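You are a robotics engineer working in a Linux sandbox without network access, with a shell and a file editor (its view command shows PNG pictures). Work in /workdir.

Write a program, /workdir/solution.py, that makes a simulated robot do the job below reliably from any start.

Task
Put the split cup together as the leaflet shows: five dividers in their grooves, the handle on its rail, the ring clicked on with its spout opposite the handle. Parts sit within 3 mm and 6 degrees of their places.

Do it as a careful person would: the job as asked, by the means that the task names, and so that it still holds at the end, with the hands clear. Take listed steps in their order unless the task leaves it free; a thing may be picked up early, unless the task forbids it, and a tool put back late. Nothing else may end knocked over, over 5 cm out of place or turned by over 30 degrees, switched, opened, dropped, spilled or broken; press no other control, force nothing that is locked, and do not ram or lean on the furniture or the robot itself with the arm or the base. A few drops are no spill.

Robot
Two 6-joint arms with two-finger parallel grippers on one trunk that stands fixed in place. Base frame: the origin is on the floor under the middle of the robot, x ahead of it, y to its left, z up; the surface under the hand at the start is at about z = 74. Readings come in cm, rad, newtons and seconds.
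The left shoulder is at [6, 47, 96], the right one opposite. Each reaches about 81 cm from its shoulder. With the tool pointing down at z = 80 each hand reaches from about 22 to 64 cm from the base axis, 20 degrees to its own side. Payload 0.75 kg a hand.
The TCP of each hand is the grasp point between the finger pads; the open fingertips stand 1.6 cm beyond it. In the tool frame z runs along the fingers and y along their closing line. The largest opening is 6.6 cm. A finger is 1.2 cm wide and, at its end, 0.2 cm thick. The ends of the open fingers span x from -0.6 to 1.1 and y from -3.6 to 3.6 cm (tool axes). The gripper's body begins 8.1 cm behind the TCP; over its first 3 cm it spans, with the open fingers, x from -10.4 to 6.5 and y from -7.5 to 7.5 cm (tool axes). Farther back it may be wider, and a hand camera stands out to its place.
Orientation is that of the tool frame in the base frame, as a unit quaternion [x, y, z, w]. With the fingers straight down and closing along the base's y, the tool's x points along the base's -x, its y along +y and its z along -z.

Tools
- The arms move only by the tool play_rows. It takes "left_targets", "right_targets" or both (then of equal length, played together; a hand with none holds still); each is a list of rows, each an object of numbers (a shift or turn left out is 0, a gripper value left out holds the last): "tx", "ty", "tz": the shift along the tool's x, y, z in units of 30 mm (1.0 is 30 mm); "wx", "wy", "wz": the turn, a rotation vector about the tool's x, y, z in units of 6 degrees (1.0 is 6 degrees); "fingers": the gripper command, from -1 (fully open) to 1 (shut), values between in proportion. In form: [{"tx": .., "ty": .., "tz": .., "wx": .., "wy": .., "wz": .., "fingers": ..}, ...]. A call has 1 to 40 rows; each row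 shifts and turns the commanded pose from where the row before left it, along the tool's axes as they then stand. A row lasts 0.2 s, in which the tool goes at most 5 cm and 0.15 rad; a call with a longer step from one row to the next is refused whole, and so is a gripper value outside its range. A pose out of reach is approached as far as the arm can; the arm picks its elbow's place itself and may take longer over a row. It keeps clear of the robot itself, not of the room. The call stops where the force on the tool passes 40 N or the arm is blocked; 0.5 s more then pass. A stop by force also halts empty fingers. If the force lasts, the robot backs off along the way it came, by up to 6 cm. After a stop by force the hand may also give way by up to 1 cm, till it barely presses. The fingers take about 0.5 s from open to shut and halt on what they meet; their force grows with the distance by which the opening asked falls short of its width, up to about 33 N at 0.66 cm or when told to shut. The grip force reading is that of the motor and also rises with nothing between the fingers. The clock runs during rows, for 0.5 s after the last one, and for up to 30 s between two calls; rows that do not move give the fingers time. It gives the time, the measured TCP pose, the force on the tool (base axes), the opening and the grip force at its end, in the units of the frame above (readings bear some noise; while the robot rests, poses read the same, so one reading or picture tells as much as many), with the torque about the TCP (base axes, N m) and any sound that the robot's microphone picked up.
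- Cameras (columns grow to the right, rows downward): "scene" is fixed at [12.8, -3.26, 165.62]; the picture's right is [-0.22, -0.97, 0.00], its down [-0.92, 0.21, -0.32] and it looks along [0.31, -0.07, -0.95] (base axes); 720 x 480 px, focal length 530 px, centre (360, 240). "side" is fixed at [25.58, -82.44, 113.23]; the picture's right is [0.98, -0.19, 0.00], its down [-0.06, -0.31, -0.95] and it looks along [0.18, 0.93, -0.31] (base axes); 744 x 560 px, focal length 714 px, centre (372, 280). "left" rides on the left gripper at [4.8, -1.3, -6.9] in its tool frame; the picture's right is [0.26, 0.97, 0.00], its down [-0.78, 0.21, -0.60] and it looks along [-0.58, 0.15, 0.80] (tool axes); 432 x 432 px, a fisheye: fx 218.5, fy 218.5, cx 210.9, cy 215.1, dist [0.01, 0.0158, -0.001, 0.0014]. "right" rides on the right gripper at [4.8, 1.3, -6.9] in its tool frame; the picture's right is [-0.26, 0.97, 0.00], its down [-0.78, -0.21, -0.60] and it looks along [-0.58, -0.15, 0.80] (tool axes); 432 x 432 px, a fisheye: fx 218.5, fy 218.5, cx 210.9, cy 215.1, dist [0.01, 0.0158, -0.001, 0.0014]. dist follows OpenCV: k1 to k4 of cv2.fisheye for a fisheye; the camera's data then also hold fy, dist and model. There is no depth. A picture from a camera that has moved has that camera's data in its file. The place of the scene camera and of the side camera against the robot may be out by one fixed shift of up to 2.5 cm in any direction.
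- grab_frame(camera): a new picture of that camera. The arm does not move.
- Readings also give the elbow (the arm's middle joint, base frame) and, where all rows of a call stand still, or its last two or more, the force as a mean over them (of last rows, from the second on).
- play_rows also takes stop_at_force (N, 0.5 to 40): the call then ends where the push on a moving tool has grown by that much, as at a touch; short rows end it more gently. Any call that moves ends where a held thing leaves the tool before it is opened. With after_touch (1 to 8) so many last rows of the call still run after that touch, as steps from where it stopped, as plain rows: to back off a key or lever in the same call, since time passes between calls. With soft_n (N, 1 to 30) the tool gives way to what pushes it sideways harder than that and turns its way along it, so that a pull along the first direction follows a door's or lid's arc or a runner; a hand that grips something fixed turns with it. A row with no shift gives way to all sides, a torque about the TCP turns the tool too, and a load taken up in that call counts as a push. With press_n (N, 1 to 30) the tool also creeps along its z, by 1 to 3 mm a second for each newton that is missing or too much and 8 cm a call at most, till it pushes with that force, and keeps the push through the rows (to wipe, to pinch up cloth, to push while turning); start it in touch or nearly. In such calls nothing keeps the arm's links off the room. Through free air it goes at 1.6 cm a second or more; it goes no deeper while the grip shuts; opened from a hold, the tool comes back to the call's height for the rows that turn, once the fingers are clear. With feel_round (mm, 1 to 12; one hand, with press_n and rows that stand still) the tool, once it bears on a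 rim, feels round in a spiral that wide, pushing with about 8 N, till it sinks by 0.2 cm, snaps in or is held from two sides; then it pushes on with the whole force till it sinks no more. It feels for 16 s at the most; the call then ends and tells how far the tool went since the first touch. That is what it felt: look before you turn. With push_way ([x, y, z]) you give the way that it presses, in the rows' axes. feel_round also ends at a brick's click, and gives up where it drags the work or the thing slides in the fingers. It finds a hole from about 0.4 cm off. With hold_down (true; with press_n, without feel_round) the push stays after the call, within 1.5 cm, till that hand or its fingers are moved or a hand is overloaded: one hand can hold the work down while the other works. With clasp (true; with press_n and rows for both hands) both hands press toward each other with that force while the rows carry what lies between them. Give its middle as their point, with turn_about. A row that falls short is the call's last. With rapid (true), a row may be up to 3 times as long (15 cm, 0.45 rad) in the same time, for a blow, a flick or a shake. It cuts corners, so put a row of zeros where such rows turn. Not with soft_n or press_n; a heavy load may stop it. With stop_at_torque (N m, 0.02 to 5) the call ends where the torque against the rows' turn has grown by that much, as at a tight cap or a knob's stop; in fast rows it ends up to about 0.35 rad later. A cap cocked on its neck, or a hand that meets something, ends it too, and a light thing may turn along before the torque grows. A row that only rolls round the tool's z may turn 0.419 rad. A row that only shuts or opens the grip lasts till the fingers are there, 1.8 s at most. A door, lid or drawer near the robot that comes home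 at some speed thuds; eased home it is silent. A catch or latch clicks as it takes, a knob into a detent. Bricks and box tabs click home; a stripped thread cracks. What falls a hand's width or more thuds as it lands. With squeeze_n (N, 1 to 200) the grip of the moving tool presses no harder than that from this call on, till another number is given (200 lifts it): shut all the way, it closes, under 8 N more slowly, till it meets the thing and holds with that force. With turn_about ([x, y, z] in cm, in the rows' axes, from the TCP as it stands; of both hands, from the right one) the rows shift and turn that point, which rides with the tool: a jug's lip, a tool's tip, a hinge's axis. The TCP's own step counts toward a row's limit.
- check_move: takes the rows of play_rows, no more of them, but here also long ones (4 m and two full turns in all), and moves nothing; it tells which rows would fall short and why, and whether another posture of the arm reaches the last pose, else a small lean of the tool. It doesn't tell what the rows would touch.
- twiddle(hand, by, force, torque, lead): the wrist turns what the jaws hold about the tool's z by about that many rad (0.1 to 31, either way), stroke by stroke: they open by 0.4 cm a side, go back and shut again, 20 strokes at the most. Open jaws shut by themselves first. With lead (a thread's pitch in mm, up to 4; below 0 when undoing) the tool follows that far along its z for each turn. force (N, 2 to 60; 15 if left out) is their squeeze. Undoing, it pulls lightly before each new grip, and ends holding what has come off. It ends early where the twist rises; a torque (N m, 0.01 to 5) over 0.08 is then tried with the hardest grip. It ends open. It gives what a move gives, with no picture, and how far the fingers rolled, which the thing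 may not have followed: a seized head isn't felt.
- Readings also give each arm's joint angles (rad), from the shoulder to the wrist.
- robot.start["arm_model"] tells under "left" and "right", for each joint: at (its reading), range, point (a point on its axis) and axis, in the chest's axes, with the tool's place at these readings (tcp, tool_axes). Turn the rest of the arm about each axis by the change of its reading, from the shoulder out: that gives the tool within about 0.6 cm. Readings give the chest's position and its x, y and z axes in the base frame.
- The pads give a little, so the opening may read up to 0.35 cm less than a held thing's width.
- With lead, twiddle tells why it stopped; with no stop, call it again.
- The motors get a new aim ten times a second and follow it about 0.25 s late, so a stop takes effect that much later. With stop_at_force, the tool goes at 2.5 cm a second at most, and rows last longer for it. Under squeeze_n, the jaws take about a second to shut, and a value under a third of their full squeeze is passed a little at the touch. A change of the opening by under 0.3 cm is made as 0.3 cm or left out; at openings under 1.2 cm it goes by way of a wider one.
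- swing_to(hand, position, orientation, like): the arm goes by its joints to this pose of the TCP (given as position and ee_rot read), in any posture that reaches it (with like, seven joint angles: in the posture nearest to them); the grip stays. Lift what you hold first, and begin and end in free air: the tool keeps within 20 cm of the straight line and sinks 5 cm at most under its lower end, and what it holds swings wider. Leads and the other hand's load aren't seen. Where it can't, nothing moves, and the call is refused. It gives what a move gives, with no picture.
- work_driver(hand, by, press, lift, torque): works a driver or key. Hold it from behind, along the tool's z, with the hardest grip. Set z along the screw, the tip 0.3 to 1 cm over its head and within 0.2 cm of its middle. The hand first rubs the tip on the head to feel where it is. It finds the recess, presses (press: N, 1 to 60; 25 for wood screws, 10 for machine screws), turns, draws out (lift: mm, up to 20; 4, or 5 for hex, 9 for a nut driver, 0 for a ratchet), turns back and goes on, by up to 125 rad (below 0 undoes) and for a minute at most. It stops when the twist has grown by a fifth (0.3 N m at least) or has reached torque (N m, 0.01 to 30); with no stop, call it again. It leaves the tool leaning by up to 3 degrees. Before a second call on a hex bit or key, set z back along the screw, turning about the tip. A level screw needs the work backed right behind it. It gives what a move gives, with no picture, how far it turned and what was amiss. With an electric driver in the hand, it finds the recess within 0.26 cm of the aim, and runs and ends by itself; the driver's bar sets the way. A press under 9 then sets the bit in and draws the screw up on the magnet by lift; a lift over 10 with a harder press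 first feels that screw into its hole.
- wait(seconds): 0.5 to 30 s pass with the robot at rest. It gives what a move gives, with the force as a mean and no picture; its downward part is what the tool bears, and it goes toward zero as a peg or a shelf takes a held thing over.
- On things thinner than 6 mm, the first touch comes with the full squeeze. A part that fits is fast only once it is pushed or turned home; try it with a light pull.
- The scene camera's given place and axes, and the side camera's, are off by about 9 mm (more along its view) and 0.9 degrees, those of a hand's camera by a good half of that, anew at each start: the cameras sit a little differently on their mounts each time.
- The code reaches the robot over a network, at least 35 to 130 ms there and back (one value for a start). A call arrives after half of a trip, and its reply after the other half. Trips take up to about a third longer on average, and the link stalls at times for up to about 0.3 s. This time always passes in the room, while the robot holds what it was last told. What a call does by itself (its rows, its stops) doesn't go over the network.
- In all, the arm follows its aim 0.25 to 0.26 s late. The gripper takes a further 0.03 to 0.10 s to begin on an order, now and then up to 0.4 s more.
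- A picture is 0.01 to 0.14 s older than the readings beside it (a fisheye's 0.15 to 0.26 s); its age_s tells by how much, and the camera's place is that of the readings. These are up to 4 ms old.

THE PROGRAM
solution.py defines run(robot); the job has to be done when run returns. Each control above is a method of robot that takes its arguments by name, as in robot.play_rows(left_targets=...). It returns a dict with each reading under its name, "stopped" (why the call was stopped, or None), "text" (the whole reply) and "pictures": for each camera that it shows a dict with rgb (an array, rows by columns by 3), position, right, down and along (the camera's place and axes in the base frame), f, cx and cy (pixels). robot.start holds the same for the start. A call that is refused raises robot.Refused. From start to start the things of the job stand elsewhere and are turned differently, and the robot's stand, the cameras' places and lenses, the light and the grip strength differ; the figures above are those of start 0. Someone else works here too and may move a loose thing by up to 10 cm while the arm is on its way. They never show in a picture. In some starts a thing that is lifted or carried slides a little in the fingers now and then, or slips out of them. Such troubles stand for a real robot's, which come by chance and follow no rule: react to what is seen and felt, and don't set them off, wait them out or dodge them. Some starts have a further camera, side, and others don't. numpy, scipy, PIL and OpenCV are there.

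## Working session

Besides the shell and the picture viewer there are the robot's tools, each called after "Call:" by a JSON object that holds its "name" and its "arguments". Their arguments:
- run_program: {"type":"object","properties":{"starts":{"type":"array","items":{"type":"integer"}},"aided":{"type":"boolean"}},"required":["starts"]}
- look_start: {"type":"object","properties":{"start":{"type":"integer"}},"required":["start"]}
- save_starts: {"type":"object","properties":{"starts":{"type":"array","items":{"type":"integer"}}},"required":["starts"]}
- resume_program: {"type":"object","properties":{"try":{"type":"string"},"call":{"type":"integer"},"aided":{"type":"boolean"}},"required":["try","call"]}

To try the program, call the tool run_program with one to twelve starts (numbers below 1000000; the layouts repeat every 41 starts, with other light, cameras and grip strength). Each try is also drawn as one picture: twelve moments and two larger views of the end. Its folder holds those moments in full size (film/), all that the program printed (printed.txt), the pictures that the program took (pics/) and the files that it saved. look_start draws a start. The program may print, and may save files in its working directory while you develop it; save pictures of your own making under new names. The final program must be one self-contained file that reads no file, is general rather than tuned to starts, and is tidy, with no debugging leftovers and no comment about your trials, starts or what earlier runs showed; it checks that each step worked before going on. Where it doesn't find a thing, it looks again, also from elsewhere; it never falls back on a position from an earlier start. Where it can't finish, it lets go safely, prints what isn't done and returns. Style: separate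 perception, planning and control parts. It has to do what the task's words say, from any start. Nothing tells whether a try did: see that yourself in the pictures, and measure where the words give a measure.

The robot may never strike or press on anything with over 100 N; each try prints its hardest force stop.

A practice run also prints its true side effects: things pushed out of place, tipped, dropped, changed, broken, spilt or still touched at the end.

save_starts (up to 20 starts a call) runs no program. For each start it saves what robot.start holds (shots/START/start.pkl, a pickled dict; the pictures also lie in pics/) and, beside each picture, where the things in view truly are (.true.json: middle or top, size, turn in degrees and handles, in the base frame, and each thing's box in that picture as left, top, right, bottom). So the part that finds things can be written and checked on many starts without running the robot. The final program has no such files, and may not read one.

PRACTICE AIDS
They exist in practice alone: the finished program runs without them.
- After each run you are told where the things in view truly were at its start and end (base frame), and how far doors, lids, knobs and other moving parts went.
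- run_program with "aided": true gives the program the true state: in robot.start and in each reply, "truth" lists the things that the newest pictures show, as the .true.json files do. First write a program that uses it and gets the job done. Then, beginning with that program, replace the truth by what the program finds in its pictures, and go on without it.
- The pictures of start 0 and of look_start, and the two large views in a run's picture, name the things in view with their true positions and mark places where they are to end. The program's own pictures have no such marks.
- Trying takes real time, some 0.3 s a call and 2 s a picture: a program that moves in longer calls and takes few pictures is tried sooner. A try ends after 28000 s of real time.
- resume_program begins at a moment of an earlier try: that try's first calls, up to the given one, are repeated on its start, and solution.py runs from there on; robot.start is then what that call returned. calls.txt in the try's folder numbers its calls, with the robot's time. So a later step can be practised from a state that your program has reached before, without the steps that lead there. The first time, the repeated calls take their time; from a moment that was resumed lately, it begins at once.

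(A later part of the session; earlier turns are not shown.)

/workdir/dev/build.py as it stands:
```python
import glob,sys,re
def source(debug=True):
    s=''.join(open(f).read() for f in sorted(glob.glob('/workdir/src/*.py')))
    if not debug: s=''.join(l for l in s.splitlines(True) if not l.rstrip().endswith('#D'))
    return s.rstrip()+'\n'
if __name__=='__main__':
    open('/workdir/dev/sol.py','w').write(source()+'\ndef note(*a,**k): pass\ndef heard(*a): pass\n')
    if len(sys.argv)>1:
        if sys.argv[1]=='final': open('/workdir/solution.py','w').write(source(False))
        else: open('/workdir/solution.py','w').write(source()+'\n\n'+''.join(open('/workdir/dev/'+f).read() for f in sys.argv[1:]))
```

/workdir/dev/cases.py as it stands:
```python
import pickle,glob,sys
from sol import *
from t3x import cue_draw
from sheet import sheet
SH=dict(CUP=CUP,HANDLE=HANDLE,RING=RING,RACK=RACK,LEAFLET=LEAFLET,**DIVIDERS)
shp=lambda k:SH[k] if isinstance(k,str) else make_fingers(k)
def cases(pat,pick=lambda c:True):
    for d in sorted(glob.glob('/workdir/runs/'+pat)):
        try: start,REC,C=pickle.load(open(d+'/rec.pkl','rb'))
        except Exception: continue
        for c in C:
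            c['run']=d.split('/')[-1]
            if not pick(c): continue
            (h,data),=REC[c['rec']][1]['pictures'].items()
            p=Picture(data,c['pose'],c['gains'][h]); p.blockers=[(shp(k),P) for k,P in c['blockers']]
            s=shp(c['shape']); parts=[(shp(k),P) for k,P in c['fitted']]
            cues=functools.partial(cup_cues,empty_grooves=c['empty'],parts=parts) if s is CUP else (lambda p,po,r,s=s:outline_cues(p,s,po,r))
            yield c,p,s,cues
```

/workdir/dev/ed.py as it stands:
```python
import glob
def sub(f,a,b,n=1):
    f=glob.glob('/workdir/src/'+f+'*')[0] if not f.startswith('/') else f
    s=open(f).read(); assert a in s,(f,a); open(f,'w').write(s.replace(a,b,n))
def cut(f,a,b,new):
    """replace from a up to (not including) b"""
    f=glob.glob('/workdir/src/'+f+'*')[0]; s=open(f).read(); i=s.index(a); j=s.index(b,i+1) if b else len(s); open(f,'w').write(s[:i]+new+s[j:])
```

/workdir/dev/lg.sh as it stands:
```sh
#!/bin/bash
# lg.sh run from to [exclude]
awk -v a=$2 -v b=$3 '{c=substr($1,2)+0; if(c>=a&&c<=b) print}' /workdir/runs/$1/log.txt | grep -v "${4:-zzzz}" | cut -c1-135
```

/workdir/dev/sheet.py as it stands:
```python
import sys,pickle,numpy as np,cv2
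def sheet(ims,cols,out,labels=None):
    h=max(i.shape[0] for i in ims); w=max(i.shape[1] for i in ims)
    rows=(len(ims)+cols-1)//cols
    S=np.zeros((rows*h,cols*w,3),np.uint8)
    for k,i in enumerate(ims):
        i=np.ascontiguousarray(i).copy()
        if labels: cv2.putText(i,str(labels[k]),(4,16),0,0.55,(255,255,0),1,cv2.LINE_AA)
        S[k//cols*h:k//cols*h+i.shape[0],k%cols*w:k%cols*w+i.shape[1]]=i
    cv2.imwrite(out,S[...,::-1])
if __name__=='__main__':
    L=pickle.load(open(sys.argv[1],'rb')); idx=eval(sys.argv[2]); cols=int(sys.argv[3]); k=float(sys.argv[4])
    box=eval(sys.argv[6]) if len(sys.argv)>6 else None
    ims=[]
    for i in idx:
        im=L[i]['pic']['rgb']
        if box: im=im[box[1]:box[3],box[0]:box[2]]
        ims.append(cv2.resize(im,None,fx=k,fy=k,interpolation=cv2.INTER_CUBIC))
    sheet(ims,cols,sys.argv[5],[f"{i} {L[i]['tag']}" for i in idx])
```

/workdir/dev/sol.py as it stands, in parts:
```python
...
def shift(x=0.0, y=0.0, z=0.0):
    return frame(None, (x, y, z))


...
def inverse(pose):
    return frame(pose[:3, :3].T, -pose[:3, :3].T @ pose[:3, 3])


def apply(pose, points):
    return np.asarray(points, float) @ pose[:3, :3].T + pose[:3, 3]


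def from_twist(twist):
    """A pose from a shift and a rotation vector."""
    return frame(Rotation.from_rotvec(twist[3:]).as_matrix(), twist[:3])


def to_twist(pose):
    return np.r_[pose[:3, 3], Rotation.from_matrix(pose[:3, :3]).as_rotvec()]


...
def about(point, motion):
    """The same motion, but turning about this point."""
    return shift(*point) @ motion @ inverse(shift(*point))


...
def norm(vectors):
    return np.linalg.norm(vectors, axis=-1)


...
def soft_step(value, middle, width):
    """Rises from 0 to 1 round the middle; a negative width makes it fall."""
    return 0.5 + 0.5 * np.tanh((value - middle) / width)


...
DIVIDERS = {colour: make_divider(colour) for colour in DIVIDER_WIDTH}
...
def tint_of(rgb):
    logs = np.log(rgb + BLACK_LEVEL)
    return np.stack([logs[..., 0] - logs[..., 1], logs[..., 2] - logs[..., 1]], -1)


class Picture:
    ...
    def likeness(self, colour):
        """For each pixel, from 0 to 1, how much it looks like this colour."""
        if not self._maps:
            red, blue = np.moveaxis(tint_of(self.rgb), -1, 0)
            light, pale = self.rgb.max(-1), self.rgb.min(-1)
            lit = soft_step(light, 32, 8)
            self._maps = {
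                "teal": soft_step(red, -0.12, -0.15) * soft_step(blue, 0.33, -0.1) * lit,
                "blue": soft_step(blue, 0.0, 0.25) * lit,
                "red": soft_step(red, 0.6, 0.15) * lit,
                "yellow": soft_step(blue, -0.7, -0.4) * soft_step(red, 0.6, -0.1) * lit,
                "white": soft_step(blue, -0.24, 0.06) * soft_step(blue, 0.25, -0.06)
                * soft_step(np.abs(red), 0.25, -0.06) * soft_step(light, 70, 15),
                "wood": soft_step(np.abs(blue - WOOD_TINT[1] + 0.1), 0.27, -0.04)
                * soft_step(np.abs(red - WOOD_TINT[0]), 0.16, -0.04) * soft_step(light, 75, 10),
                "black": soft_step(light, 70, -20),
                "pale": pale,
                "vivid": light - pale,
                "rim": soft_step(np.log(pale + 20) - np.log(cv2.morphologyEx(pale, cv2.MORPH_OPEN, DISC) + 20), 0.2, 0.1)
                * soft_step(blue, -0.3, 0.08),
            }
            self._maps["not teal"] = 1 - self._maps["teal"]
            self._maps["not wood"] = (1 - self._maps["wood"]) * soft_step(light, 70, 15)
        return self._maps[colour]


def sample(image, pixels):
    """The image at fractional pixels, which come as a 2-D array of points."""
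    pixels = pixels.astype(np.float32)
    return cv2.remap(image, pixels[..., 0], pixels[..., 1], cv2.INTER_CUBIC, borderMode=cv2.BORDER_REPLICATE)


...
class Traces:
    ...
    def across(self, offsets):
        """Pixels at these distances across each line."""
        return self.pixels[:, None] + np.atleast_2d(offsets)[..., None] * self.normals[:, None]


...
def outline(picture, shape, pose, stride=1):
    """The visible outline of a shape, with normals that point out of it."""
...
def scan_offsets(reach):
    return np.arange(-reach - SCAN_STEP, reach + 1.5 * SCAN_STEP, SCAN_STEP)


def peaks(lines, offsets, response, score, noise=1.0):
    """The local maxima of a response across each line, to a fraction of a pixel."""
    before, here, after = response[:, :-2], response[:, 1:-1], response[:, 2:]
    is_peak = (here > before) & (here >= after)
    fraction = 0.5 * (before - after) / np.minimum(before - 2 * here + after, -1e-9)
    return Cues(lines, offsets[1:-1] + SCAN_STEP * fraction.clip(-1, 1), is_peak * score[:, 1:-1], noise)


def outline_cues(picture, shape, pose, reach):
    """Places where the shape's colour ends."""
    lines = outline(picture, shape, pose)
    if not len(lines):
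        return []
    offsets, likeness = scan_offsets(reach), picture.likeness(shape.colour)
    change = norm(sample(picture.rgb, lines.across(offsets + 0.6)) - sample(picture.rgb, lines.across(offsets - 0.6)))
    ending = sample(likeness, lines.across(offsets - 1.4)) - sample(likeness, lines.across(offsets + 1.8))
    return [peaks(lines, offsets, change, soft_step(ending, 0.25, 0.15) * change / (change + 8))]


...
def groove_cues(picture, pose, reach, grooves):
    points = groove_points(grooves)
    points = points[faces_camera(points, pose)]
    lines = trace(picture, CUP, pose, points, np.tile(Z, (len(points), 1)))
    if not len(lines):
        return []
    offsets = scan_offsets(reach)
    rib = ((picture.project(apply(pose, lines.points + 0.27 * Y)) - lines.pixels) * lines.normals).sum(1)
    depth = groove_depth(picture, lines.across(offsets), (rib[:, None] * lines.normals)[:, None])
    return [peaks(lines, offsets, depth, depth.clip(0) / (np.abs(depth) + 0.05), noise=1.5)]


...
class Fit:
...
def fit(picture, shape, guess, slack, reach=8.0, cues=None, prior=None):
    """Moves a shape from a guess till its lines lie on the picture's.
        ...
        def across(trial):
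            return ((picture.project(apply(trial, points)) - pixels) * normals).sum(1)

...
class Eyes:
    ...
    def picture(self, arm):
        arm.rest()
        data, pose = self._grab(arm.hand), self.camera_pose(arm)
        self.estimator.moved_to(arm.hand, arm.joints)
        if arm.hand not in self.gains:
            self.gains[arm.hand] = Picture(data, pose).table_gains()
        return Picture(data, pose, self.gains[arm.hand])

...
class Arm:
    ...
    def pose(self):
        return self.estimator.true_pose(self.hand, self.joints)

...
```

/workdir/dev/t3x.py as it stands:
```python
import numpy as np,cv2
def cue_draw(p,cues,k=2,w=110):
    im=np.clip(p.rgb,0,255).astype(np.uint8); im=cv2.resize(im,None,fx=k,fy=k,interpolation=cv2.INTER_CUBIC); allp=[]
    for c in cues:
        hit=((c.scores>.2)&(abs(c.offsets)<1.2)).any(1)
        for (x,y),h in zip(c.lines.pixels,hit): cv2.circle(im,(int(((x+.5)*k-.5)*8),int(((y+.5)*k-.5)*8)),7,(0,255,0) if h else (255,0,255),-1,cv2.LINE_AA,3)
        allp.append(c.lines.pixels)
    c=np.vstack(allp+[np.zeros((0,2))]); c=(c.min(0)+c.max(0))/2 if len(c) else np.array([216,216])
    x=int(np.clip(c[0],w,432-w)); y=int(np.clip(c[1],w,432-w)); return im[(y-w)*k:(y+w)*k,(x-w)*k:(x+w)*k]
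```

```bash
cd /workdir/dev; ./lg.sh 024_start4 205 320 "TRUTH.*(yellow|blue|ring|handle|paint)" | cut -c1-150 | grep -v "grip\|hover\| led\|entered" | tail -70
```

```text
c233 locate cup [sup 0.83 n 218] #75
c234 down 0.04
c238    TRUTH blue divider (32.6, 2.4, 78.4, -58.0, 0, 74.5, 82.4)
c238    TRUTH red divider (35.4, 4.0, 78.4, -58.0, 0, 74.5, 82.4)
c238 locate cup [sup 0.81 n 225] #76
c238 seated red divider [sup 1.00 n 15] <-0.00 -0.00 -0.00 | 0.0 0.0 -0.2>
c241 locate cup [sup 0.88 n 260] #77
c241 seated red divider [sup 1.00 n 18] <-0.00 -0.00 -0.00 | 0.0 0.1 -0.1>
c244 locate cup [sup 0.94 n 275] #78
c244 seated red divider [sup 1.00 n 18] <-0.00 -0.04 0.00 | 0.0 -0.0 -0.1>
c244 TROUBLE the red divider isn't on its seat
c246 rack 0.87 (39.25 7.50 74.00 yaw -52.0 lean 0.0)
c246 spot cup [sup 0.48 n 117] (55.34 5.61 74.03 yaw -51.7 lean 0.1)
c246 spot ring [sup 0.98 n 574] (30.13 -25.84 74.81 yaw 148.8 lean 0.6)
c246 spot handle [sup 0.76 n 116] (27.09 -9.38 73.99 yaw 64.0 lean 0.0)
c247 spot cup [sup 0.26 n 62] (58.48 16.26 74.01 yaw -44.7 lean 0.1)
c251 spot cup [sup 0.26 n 64] (56.05 -7.85 73.88 yaw -68.7 lean 0.0)
c255 spot cup [sup 0.19 n 39] (56.12 -9.47 74.07 yaw -56.7 lean 0.0)
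c259 spot cup [sup 0.18 n 35] (55.10 -8.79 73.99 yaw -72.7 lean 0.1)
c263 spot cup [sup 0.19 n 40] (55.12 14.38 73.93 yaw -51.7 lean 0.0)
c267 spot cup [sup 0.18 n 46] (52.88 9.53 74.01 yaw -66.7 lean 0.1)
c271 spot cup [sup 0.16 n 26] (52.28 0.45 73.98 yaw -66.7 lean 0.1)
c271 TROUBLE the cup can't be found
c274 locate cup [sup 0.92 n 274] #79
c274 seated red divider [sup 1.00 n 18] <-0.00 -0.02 -0.00 | 0.0 0.0 -0.1>
c274 cup plan (26.00 10.00 74.00 yaw 30.0 lean 0.0) left 0.41 7.93 2.46
c274 cup plan (26.00 10.00 74.00 yaw 30.0 lean 0.0) left 0.41 7.93 2.46
c279 locate cup [sup 0.92 n 206] #80
c279 approach cup left 6 0.58
c283 locate cup [sup 0.86 n 192] #81
c283 approach cup left 2.60 0.13
c285 shut cup 0.26 0.02 <-0.00 0.24 0.13 | -0.2 -0.1 0.2>
c288    TRUTH split cup (32.5, 2.2, 81.5, -53.0, 1, 77.2, 85.9)
c288    TRUTH blue divider (32.1, 2.8, 81.7, -53.0, 1, 77.7, 85.7)
c288    TRUTH yellow divider (33.4, 3.8, 81.7, -53.0, 1, 77.7, 85.7)
c288    TRUTH yellow divider (30.7, 1.8, 81.7, -52.0, 1, 77.7, 85.7)
c288    TRUTH red divider (34.7, 4.8, 81.7, -53.0, 1, 77.7, 85.7)
c291    TRUTH split cup (27.0, 9.9, 81.7, 34.0, 1, 77.3, 86.1)
c291    TRUTH blue divider (26.4, 9.5, 81.9, 34.0, 1, 77.9, 86.0)
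c291    TRUTH yellow divider (25.4, 11.0, 81.9, 34.0, 2, 77.9, 85.9)
c291    TRUTH yellow divider (27.3, 8.1, 81.9, 34.0, 1, 77.9, 86.0)
c291    TRUTH red divider (24.5, 12.3, 81.9, 34.0, 1, 77.9, 85.9)
c292 set down 0.40 74.17
c296    TRUTH split cup (26.9, 9.9, 78.2, 34.0, 0, 74.0, 82.5)
c296    TRUTH blue divider (26.3, 9.5, 78.4, 34.0, 0, 74.5, 82.4)
c296    TRUTH yellow divider (25.4, 11.0, 78.4, 34.0, 0, 74.5, 82.4)
c296    TRUTH yellow divider (27.3, 8.2, 78.4, 35.0, 0, 74.5, 82.4)
c296    TRUTH red divider (24.4, 12.3, 78.4, 34.0, 0, 74.5, 82.4)
c296 locate cup [sup 0.86 n 212] #84
c300 rack 0.30 (52.25 9.00 74.00 yaw -10.0 lean 0.0)
c300 locate red divider [sup 0.00 n 0] #85
c303 rack 0.30 (53.25 7.75 74.00 yaw -10.0 lean 0.0)
c303 locate red divider [sup 0.00 n 0] #86
c306 rack 0.29 (42.00 -6.50 74.00 yaw -40.0 lean 0.0)
c306 locate red divider [sup 0.00 n 0] #87
c306 TROUBLE the red divider isn't where it was
c308 rack 0.86 (74.00 -13.00 74.00 yaw -40.0 lean 0.0)
c308 spot cup [sup 0.92 n 271] (26.85 10.18 73.93 yaw 33.3 lean 0.1)
c308 spot ring [sup 0.98 n 575] (30.13 -25.84 74.80 yaw 148.8 lean 0.6)
c308 spot handle [sup 0.75 n 114] (27.13 -9.36 74.00 yaw -108.6 lean 0.1)
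c308 cup plan (28.00 6.00 74.00 yaw -60.0 lean 0.0) left 0.44 21.33 22.30
c308 TROUBLE the red divider can't be brought to the cup
c308 cup plan (28.00 6.00 74.00 yaw -60.0 lean 0.0) left 0.44 21.33 22.30
c308 TROUBLE the red divider can't be brought to the cup
c308 cup plan (28.00 6.00 74.00 yaw -60.0 lean 0.0) left 0.44 21.33 22.30
c308 TROUBLE the red divider can't be brought to the cup
c308 cup plan (28.00 6.00 74.00 yaw -60.0 lean 0.0) left 0.44 21.33 22.30
c308 TROUBLE the red divider can't be brought to the cup
c308 cup plan (28.00 6.00 74.00 yaw -60.0 lean 0.0) left 0.44 21.33 22.30
c308 TROUBLE the red divider can't be brought to the cup
```

```bash
cd /workdir/dev; cat > t.py <<'EOF'
import glob,re,collections,numpy as np
S=collections.defaultdict(list)
for d in sorted(glob.glob('/workdir/runs/02[1-4]*')):
    if d.endswith('024_start7'): continue
    L=open(d+'/log.txt').read().splitlines()
    for i,l in enumerate(L):
        m=re.match(r'c(\d+) grip (.*?) \[sup ([\d.]+) n (\d+)\].*#(\d+)',l)
        if m:
            nxt=[x.split()[1] for x in L[i+1:i+4] if x.startswith('c'+m[1]+' ') and 'locate' not in x and 'TRUTH' not in x]
            S[m[2],(nxt or ['air'])[0]].append((float(m[3]),int(m[4]),d[-12:],m[5]))
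for k,v in sorted(S.items()):
    v.sort(); print(k,len(v),'median',v[len(v)//2][:2],'low',v[:3],'min n',min(x[1] for x in v))
EOF
python3 t.py
```

```text
('blue divider', 'air') 98 median (0.9, 106) low [(0.69, 57, 's/024_start8', '8'), (0.71, 67, '/022_start14', '14'), (0.72, 67, '/023_start14', '17')] min n 57
('blue divider', 'entered') 47 median (0.76, 77) low [(0.61, 49, '/022_start14', '22'), (0.61, 53, 's/024_start1', '21'), (0.66, 49, 's/024_start8', '32')] min n 49
('blue divider', 'hover') 58 median (0.91, 89) low [(0.71, 79, '/023_start32', '12'), (0.76, 71, '/022_start14', '18'), (0.78, 73, '/022_start22', '19')] min n 71
('blue divider', 'led') 51 median (0.9, 82) low [(0.71, 63, '/022_start22', '21'), (0.72, 79, '/023_start32', '14'), (0.75, 65, '/023_start33', '20')] min n 63
('cup', 'air') 63 median (0.7, 69) low [(0.31, 34, '/022_start26', '10'), (0.32, 35, '/022_start26', '9'), (0.43, 50, '/023_start34', '7')] min n 34
('handle', 'air') 104 median (0.88, 171) low [(0.52, 97, '/023_start28', '78'), (0.57, 103, '/023_start28', '76'), (0.65, 90, '/023_start33', '88')] min n 77
('handle', 'entered') 42 median (0.93, 66) low [(0.6, 79, '/023_start33', '112'), (0.68, 54, '/023_start28', '86'), (0.7, 64, '/023_start32', '87')] min n 54
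('handle', 'hover') 62 median (0.88, 134) low [(0.64, 107, '/023_start33', '106'), (0.66, 75, '/023_start28', '82'), (0.7, 80, '/023_start28', '80')] min n 75
('handle', 'led') 42 median (0.89, 126) low [(0.58, 90, '/023_start33', '110'), (0.62, 61, '/023_start28', '84'), (0.7, 100, '/023_start35', '103')] min n 61
('red divider', 'air') 182 median (0.82, 67) low [(0.5, 37, 's/024_start8', '104'), (0.51, 41, 's/021_start8', '63'), (0.59, 48, '/023_start33', '57')] min n 37
('red divider', 'entered') 87 median (0.63, 31) low [(0.46, 26, '/023_start36', '67'), (0.49, 28, 's/024_start8', '114'), (0.5, 32, '/022_start21', '57')] min n 26
('red divider', 'hover') 117 median (0.81, 76) low [(0.5, 40, 's/021_start8', '65'), (0.55, 42, '/023_start36', '63'), (0.56, 47, '/022_start21', '51')] min n 40
('red divider', 'led') 95 median (0.77, 75) low [(0.47, 35, '/023_start36', '65'), (0.47, 40, '/022_start23', '55'), (0.49, 40, '/022_start23', '57')] min n 35
('ring', 'TROUBLE') 3 median (0.79, 204) low [(0.77, 195, '/022_start14', '128'), (0.79, 204, '/022_start14', '146'), (0.84, 243, '/022_start14', '112')] min n 195
('ring', 'air') 97 median (0.92, 311) low [(0.72, 197, '/022_start14', '148'), (0.73, 187, '/022_start14', '126'), (0.76, 212, '/022_start14', '150')] min n 187
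('ring', 'entered') 45 median (0.93, 315) low [(0.84, 249, '/022_start14', '140'), (0.85, 230, '/022_start14', '156'), (0.86, 302, 's/021_start3', '94')] min n 230
('ring', 'hover') 49 median (0.92, 334) low [(0.8, 221, '/022_start14', '152'), (0.82, 243, '/022_start14', '134'), (0.83, 245, '/022_start14', '136')] min n 221
('ring', 'led') 33 median (0.93, 314) low [(0.84, 230, '/022_start14', '154'), (0.86, 259, '/022_start14', '138'), (0.86, 284, '/022_start17', '118')] min n 230
('yellow divider', 'air') 188 median (0.81, 75) low [(0.49, 43, '/023_start36', '31'), (0.51, 43, '/022_start17', '38'), (0.52, 49, 's/021_start9', '67')] min n 43
('yellow divider', 'entered') 91 median (0.68, 64) low [(0.42, 29, '/023_start36', '41'), (0.43, 32, '/022_start14', '35'), (0.48, 35, '/022_start17', '46')] min n 29
('yellow divider', 'hover') 110 median (0.82, 74) low [(0.43, 36, '/022_start17', '40'), (0.43, 38, '/023_start36', '33'), (0.46, 39, '/022_start17', '42')] min n 36
('yellow divider', 'led') 90 median (0.79, 70) low [(0.45, 36, '/022_start17', '44'), (0.48, 39, '/023_start36', '39'), (0.53, 50, '/022_start23', '27')] min n 36
```

```bash
cd /workdir/dev; cat > t.py <<'EOF'
import cv2,numpy as np
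from sheet import sheet
L=[('023_start36',31),('023_start36',33),('022_start17',40),('021_start8',63),('024_start8',104),('024_start7',31)]
ims=[cv2.imread(f'/workdir/runs/{r}/v{n:03d}.jpg')[...,::-1][180:780,130:730] for r,n in L]
sheet(ims,3,'/workdir/view/a.png',L)
EOF
python3 t.py
```

```text
(no output)
```

View /workdir/view/a.png

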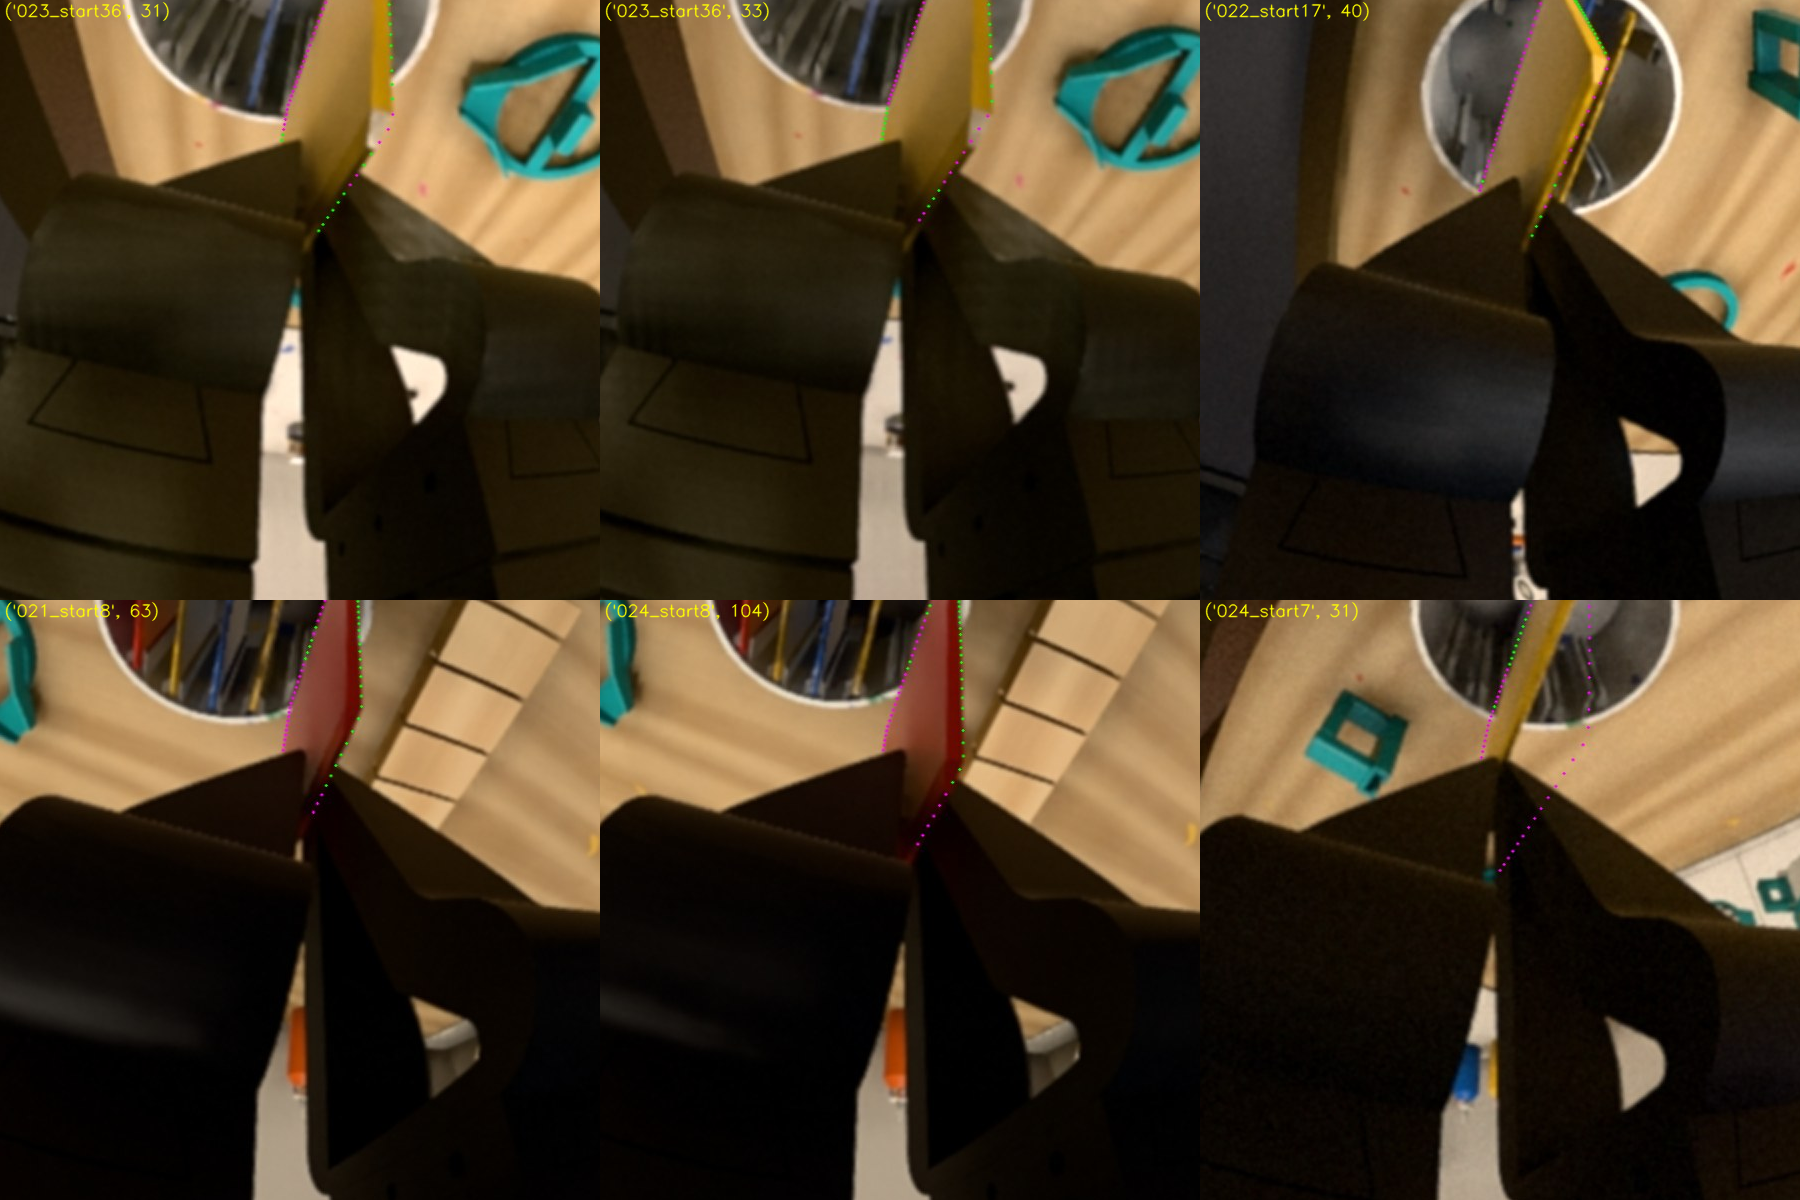

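```bash
cd /workdir/dev; python3 build.py; cat > t.py <<'EOF'
from cases import *
np.set_printoptions(precision=2,suppress=True,linewidth=170)
import collections
D=collections.defaultdict(list)
for c,p,s,cues in cases('02[2-3]*',lambda c:c['kind']=='grip' and c['shape'] in DIVIDERS and c['n']%3==0):
    if c['support']<0.4: continue
    cu=cues(p,c['fit'],2.)[0]; L=cu.lines
    hit=((cu.scores>.2)&(abs(cu.offsets)<1.2)).any(1)
    ins,out=sample(p.rgb,L.across([-1.6]))[:,0],sample(p.rgb,L.across([1.8]))[:,0]
    part=np.where(L.points[:,2]<0.01,'foot',np.where(L.points[:,2]>7.89,'top','side'))
    for k in range(len(L)): D[c['shape'],str(part[k])].append(np.r_[hit[k],tint_of(ins[k].clip(0)),tint_of(out[k].clip(0)),ins[k].max(),out[k].max(),norm(ins[k]-out[k])])
for k,v in sorted(D.items()):
    v=np.array(v); m=v[v[:,0]==0]
    print(k,len(v),'hit %.2f'%v[:,0].mean())
    if len(m)>20:
        for q in (10,50,90): print('   miss q',q,np.percentile(np.c_[m[:,1:],m[:,1:3]-m[:,3:5]],q,axis=0))
EOF
python3 t.py
```

```text
('blue', 'foot') 1577 hit 0.83
   miss q 10 [-0.01 -0.01  0.03 -0.1  97.5  70.48 14.25 -0.06  0.07]
   miss q 50 [  0.01   0.04   0.05  -0.05 121.04 130.95  37.8   -0.03   0.09]
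   miss q 90 [  0.04   0.12   0.07  -0.03 155.3  182.97  84.19  -0.01   0.18]
('blue', 'side') 1533 hit 0.95
   miss q 10 [-0.12 -0.06  0.02 -0.12 82.96 73.37 10.64 -0.17  0.  ]
   miss q 50 [  0.01   0.05   0.04  -0.05 120.23 132.93  61.05  -0.03   0.1 ]
   miss q 90 [  0.06   0.36   0.08   0.   197.73 222.6  122.43   0.01   0.39]
('blue', 'top') 864 hit 0.75
   miss q 10 [-0.5   0.18 -0.09 -0.32  6.61  2.01  3.52 -0.54 -0.  ]
   miss q 50 [-0.13  0.51  0.    0.21 18.52  7.44 14.51 -0.14  0.25]
   miss q 90 [  0.2    0.64   0.21   0.49  89.55 118.57  85.26   0.09   0.57]
('red', 'foot') 2306 hit 0.52
   miss q 10 [  0.35  -0.45   0.1   -0.54 100.64  35.52  38.44   0.09  -0.16]
   miss q 50 [  0.45  -0.25   0.2   -0.25 139.76  70.19  78.1    0.24  -0.01]
   miss q 90 [  0.54  -0.16   0.34  -0.1  179.85 120.93 146.38   0.36   0.2 ]
('red', 'side') 3703 hit 0.91
   miss q 10 [  0.22  -0.86   0.08  -0.44 102.77  63.55  29.33   0.06  -0.59]
   miss q 50 [  0.48  -0.32   0.21  -0.21 146.47 154.53  78.12   0.27  -0.07]
   miss q 90 [  1.14  -0.15   0.35  -0.08 183.57 210.36 144.63   0.83   0.09]
('red', 'top') 1162 hit 0.80
   miss q 10 [ 0.39 -0.62  0.15 -0.54 16.37  8.9   3.25 -0.12 -0.29]
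   miss q 50 [ 0.76 -0.22  0.58 -0.12 31.6  23.83 14.52  0.21 -0.05]
   miss q 90 [  1.17  -0.01   0.86   0.   146.75 175.51 119.59   0.71   0.14]
('yellow', 'foot') 3113 hit 0.54
   miss q 10 [  0.18  -0.59   0.06  -0.52 120.51  38.51  46.16   0.03  -0.36]
   miss q 50 [  0.21  -0.43   0.1   -0.17 147.57  73.04  92.8    0.1   -0.23]
   miss q 90 [  0.25  -0.34   0.2   -0.09 198.13 117.74 164.62   0.15  -0.  ]
('yellow', 'side') 3431 hit 0.92
   miss q 10 [ 0.1  -1.65  0.05 -1.2  93.96 49.73 23.1  -0.04 -0.9 ]
   miss q 50 [  0.25  -0.6    0.18  -0.36 162.92 125.    84.24   0.03  -0.2 ]
   miss q 90 [  0.3   -0.22   0.31  -0.08 212.01 199.42 147.76   0.18   0.06]
('yellow', 'top') 1664 hit 0.86
   miss q 10 [ 0.22 -1.62  0.19 -1.22 20.57 12.81  5.7  -0.12 -0.68]
   miss q 50 [ 0.29 -0.81  0.32 -0.49 67.45 38.81 23.45 -0.02 -0.29]
   miss q 90 [  0.39  -0.4    0.44  -0.22 189.99 178.4  121.51   0.09   0.08]
```

```bash
cd /workdir/dev; grep -n -A3 "def soft_step" sol.py; cat > t.py <<'EOF'
from cases import *
import sol
np.set_printoptions(precision=2,suppress=True,linewidth=170)
import collections
def faint(p,s,pose,reach):
    p.likeness('red'); key='faint'+s.colour
    if key not in p._maps:
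        red,blue=np.moveaxis(tint_of(p.rgb),-1,0); lit=soft_step(p.rgb.max(-1),32,8)
        p._maps[key]={'red':((red-0.15)/0.6).clip(0,1),'yellow':((-blue-0.15)/0.7).clip(0,1)*soft_step(red,0.6,-0.1),'blue':((blue+0.1)/0.35).clip(0,1)}[s.colour]*lit
    lines=outline(p,s,pose)
    if not len(lines): return []
    offsets=scan_offsets(reach)
    change = norm(sample(p.rgb, lines.across(offsets + 0.6)) - sample(p.rgb, lines.across(offsets - 0.6)))
    ending=np.max([sample(l, lines.across(offsets - 1.4)) - sample(l, lines.across(offsets + 1.8)) for l in (p._maps[key],p.likeness(s.colour))],axis=0)
    return [peaks(lines, offsets, change, soft_step(ending, 0.25, 0.15) * change / (change + 8))]
R=collections.defaultdict(list); last={}
rng=np.random.default_rng(0)
for c,p,s,cues in cases('023_start3[0-7]*',lambda c:c['kind']=='grip' and c['shape'] in DIVIDERS):
    if c['support']<0.4: continue
    slack=np.array([.5,.1,.5,.03,.15,.03]); out=[]
    g=c['fit']@about(s.pivot,from_twist(rng.normal(size=6)*slack*0.25))
    wrong=c['fit']@shift(z=1.8)
    for j,cu in enumerate((cues,lambda p,po,r:faint(p,s,po,r))):
        f=fit(p,s,g,slack,8,cu); w=fit(p,s,wrong,slack*[0.25, 0.25, 0.25, 0.15, 0.15, 0.15],8,cu)
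        k=(c['run'],j); d=np.full(3,np.nan)
        if k in last and last[k][0]==c['n']-2: d=np.abs(apply(inverse(last[k][1])@f.pose,s.corners[s.corners[:,2]<.01])-s.corners[s.corners[:,2]<.01]).max(0)
        last[k]=(c['n'],f.pose); out+=[f.support,w.support,*d]
    R[c['shape']].append(out)
for k,v in R.items():
    print(k,len(v))
    for q in (2,10,50,90,98): print('  ',q,np.nanpercentile(v,q,axis=0))
EOF
python3 t.py
```

```text
94:def soft_step(value, middle, width):
95-    """Rises from 0 to 1 round the middle; a negative width makes it fall."""
96-    return 0.5 + 0.5 * np.tanh((value - middle) / width)
97-
blue 47
   2 [0.7  0.29 0.   0.   0.02 0.77 0.3  0.   0.   0.01]
   10 [0.74 0.3  0.01 0.01 0.03 0.82 0.3  0.   0.01 0.03]
   50 [0.86 0.32 0.03 0.02 0.11 0.89 0.33 0.03 0.02 0.13]
   90 [0.96 0.35 0.05 0.03 0.22 0.96 0.37 0.05 0.03 0.22]
   98 [0.98 0.4  0.1  0.04 0.31 0.98 0.43 0.12 0.04 0.29]
yellow 87
   2 [0.48 0.25 0.   0.   0.01 0.69 0.28 0.   0.   0.02]
   10 [0.58 0.28 0.01 0.01 0.04 0.79 0.29 0.   0.01 0.03]
   50 [0.8  0.33 0.04 0.02 0.1  0.91 0.33 0.03 0.02 0.11]
   90 [0.91 0.35 0.09 0.04 0.24 0.96 0.37 0.1  0.04 0.27]
   98 [0.97 0.37 0.13 0.07 0.31 0.98 0.46 0.17 0.06 0.33]
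red 85
   2 [0.51 0.31 0.01 0.   0.02 0.77 0.31 0.   0.   0.01]
   10 [0.6  0.34 0.01 0.01 0.04 0.83 0.35 0.01 0.   0.03]
   50 [0.79 0.41 0.06 0.02 0.09 0.93 0.43 0.06 0.01 0.09]
   90 [0.93 0.48 0.15 0.04 0.23 0.97 0.48 0.13 0.03 0.21]
   98 [0.95 0.51 0.29 0.09 0.39 0.99 0.52 0.2  0.04 0.26]
```

```bash
cd /workdir/dev; python3 - <<'EOF'
s=open('t.py').read()
s=s[:s.index('R=collections')]+'''
R=collections.defaultdict(list); rng=np.random.default_rng(0)
for c,p,s,cues in cases('02[23]*',lambda c:c['kind']=='locate' and c['shape'] in DIVIDERS):
    slack=np.array([.4,.4,.2,.04,.02,.05]); out=[]; fs=[]
    g=c['fit']@about(s.pivot,from_twist(rng.normal(size=6)*slack*0.4))
    wrong=c['fit']@shift(y=2.0)
    for j,cu in enumerate((cues,lambda p,po,r:faint(p,s,po,r))):
        f=fit(p,s,g,slack,10,cu); w=fit(p,s,wrong,slack*.3,8,cu); fs.append(f)
        out+=[f.support,w.support,*np.abs(to_twist(inverse(c['fit']@shift(z=7))@f.pose@shift(z=7))[:3])]
    R[c['shape']].append(out)
for k,v in R.items():
    print(k,len(v))
    for q in (0,2,10,50,90,98,100): print('  ',q,np.nanpercentile(v,q,axis=0))
'''
open('t.py','w').write(s)
EOF
python3 t.py
```

```text
blue 78
   0 [0.53 0.   0.   0.   0.   0.53 0.   0.   0.   0.  ]
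   2 [0.58 0.   0.   0.   0.   0.59 0.   0.   0.   0.  ]
   10 [0.66 0.   0.   0.   0.01 0.67 0.   0.   0.   0.01]
   50 [0.78 0.   0.02 0.01 0.04 0.79 0.   0.02 0.01 0.04]
   90 [0.93 0.   0.05 0.02 0.11 0.93 0.   0.06 0.02 0.12]
   98 [0.97 0.05 0.08 0.03 0.17 0.97 0.05 0.12 0.05 0.17]
   100 [0.99 0.1  0.48 0.03 0.19 0.99 0.11 0.48 0.12 0.19]
yellow 101
   0 [0.42 0.   0.   0.   0.   0.41 0.   0.   0.   0.  ]
   2 [0.62 0.   0.   0.   0.   0.64 0.   0.   0.   0.  ]
   10 [0.68 0.   0.01 0.   0.01 0.67 0.   0.01 0.   0.01]
   50 [0.81 0.   0.03 0.01 0.05 0.83 0.01 0.03 0.01 0.05]
   90 [0.94 0.04 0.07 0.02 0.11 0.96 0.05 0.08 0.02 0.12]
   98 [0.98 0.08 0.22 0.03 0.15 0.97 0.09 0.24 0.06 0.15]
   100 [1.   0.14 0.47 0.05 0.19 0.99 0.15 0.47 0.11 0.19]
red 104
   0 [0.61 0.   0.   0.   0.   0.66 0.   0.   0.   0.  ]
   2 [0.64 0.   0.   0.   0.   0.68 0.   0.   0.   0.  ]
   10 [0.69 0.   0.01 0.   0.01 0.85 0.   0.01 0.   0.  ]
   50 [0.89 0.   0.04 0.01 0.05 0.94 0.   0.04 0.01 0.05]
   90 [0.98 0.   0.15 0.02 0.13 1.   0.01 0.14 0.03 0.13]
   98 [1.   0.   0.24 0.04 0.17 1.   0.1  0.25 0.04 0.17]
   100 [1.   0.01 0.27 0.07 0.2  1.   0.14 0.27 0.07 0.22]
```

```bash
cd /workdir/dev; cat > e.py <<'EOF'
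from ed import *
sub('20','''                "white": soft_step(blue, -0.24''','''                "faded blue": ((blue + 0.1) / 0.35).clip(0, 1) * lit,
                "faded red": ((red - 0.15) / 0.6).clip(0, 1) * lit,
                "faded yellow": ((-blue - 0.15) / 0.7).clip(0, 1) * soft_step(red, 0.6, -0.1) * lit,
                "white": soft_step(blue, -0.24''')
sub('20','''    """Places where the shape's colour ends."""''','''    """Places where the shape's colour ends; a divider's glossy faces fade where they are seen aslant."""''')
sub('20','''    offsets, likeness = scan_offsets(reach), picture.likeness(shape.colour)
    change''','''    offsets = scan_offsets(reach)
    likeness = picture.likeness("faded " + shape.colour if shape.colour in DIVIDERS else shape.colour)
    change''')
EOF
python3 e.py; python3 build.py; python3 t.py; python3 - <<'EOF'
s=open('t.py').read()
s=s.replace("c['kind']=='locate'","c['kind']=='grip'").replace("'02[23]*'","'023_start3*'").replace('[.4,.4,.2,.04,.02,.05]','[.5,.1,.5,.03,.15,.03]').replace('shift(y=2.0)','shift(z=1.8)')
open('t.py','w').write(s)
EOF
python3 t.py
```

```text
blue 78
   0 [0.39 0.   0.   0.   0.   0.53 0.   0.   0.   0.  ]
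   2 [0.46 0.   0.   0.   0.   0.59 0.   0.   0.   0.  ]
   10 [0.56 0.   0.   0.   0.01 0.67 0.   0.   0.   0.01]
   50 [0.69 0.   0.02 0.01 0.05 0.79 0.   0.02 0.01 0.04]
   90 [0.83 0.   0.07 0.02 0.12 0.93 0.   0.06 0.02 0.12]
   98 [0.95 0.05 0.12 0.05 0.18 0.97 0.05 0.12 0.05 0.17]
   100 [1.   0.1  0.49 0.11 0.19 0.99 0.11 0.48 0.12 0.19]
yellow 101
   0 [0.38 0.   0.   0.   0.   0.41 0.   0.   0.   0.  ]
   2 [0.49 0.   0.   0.   0.   0.64 0.   0.   0.   0.  ]
   10 [0.58 0.   0.01 0.   0.02 0.67 0.   0.01 0.   0.01]
   50 [0.69 0.   0.03 0.01 0.05 0.83 0.01 0.03 0.01 0.05]
   90 [0.86 0.05 0.13 0.03 0.12 0.96 0.05 0.08 0.02 0.12]
   98 [0.93 0.08 0.33 0.08 0.14 0.97 0.09 0.24 0.06 0.15]
   100 [0.97 0.15 0.46 0.11 0.2  0.99 0.15 0.47 0.11 0.19]
red 104
   0 [0.66 0.   0.   0.   0.   0.66 0.   0.   0.   0.  ]
   2 [0.69 0.   0.   0.   0.   0.68 0.   0.   0.   0.  ]
   10 [0.87 0.   0.01 0.   0.   0.85 0.   0.01 0.   0.  ]
   50 [0.94 0.   0.04 0.01 0.05 0.94 0.   0.04 0.01 0.05]
   90 [0.99 0.01 0.14 0.03 0.13 1.   0.01 0.14 0.03 0.13]
   98 [1.   0.1  0.25 0.05 0.17 1.   0.1  0.25 0.04 0.17]
   100 [1.   0.14 0.4  0.1  0.21 1.   0.14 0.27 0.07 0.22]
blue 47
   0 [0.72 0.29 0.01 0.   0.   0.73 0.29 0.   0.   0.  ]
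   2 [0.73 0.29 0.01 0.   0.   0.76 0.29 0.01 0.   0.01]
   10 [0.78 0.3  0.01 0.   0.02 0.8  0.3  0.01 0.   0.02]
   50 [0.87 0.33 0.05 0.03 0.1  0.89 0.33 0.05 0.03 0.1 ]
   90 [0.95 0.41 0.09 0.05 0.19 0.94 0.43 0.09 0.05 0.18]
   98 [0.98 0.5  0.12 0.05 0.23 0.98 0.51 0.12 0.05 0.23]
   100 [0.98 0.5  0.15 0.06 0.37 0.98 0.51 0.15 0.07 0.43]
yellow 87
   0 [0.37 0.17 0.   0.   0.   0.44 0.26 0.   0.   0.  ]
   2 [0.67 0.24 0.01 0.   0.   0.69 0.28 0.   0.   0.  ]
   10 [0.74 0.27 0.01 0.   0.02 0.77 0.3  0.01 0.   0.01]
   50 [0.89 0.33 0.05 0.02 0.08 0.91 0.34 0.04 0.02 0.08]
   90 [0.95 0.38 0.1  0.06 0.22 0.96 0.39 0.1  0.06 0.21]
   98 [0.98 0.49 0.21 0.09 0.28 0.98 0.49 0.21 0.09 0.29]
   100 [0.98 0.52 0.23 0.13 0.37 0.99 0.52 0.23 0.13 0.35]
red 85
   0 [0.68 0.28 0.   0.   0.   0.65 0.3  0.   0.   0.  ]
   2 [0.74 0.31 0.01 0.   0.   0.73 0.32 0.01 0.   0.01]
   10 [0.83 0.33 0.02 0.   0.02 0.82 0.36 0.02 0.   0.02]
   50 [0.92 0.41 0.07 0.02 0.1  0.92 0.43 0.07 0.02 0.09]
   90 [0.97 0.46 0.19 0.05 0.2  0.97 0.49 0.18 0.06 0.21]
   98 [0.99 0.51 0.26 0.07 0.32 0.99 0.53 0.25 0.07 0.35]
   100 [1.   0.52 0.32 0.16 0.58 1.   0.61 0.34 0.16 0.56]
```

```bash
cd /workdir/dev; cat > e.py <<'EOF'
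from ed import *
cut('20','''    offsets = scan_offsets(reach)
    likeness = picture.likeness("faded "''','''    return [peaks(lines, offsets, change''','''    offsets, colours = scan_offsets(reach), [shape.colour] + ["faded " + shape.colour] * (shape.colour in DIVIDERS)
    change = norm(sample(picture.rgb, lines.across(offsets + 0.6)) - sample(picture.rgb, lines.across(offsets - 0.6)))
    ending = np.max([sample(likeness, lines.across(offsets - 1.4)) - sample(likeness, lines.across(offsets + 1.8))
                     for likeness in map(picture.likeness, colours)], axis=0)
''')
EOF
python3 e.py; python3 build.py; cat > t.py <<'EOF'
import cv2,numpy as np
from sheet import sheet
L=[('023_start28',76),('023_start28',78),('023_start33',88),('023_start33',110),('022_start26',9),('023_start34',7)]
ims=[cv2.imread(f'/workdir/runs/{r}/v{n:03d}.jpg')[...,::-1][30:580,150:700] for r,n in L]
sheet(ims,3,'/workdir/view/a.png',L)
EOF
python3 t.py
```

```text
(no output)
```

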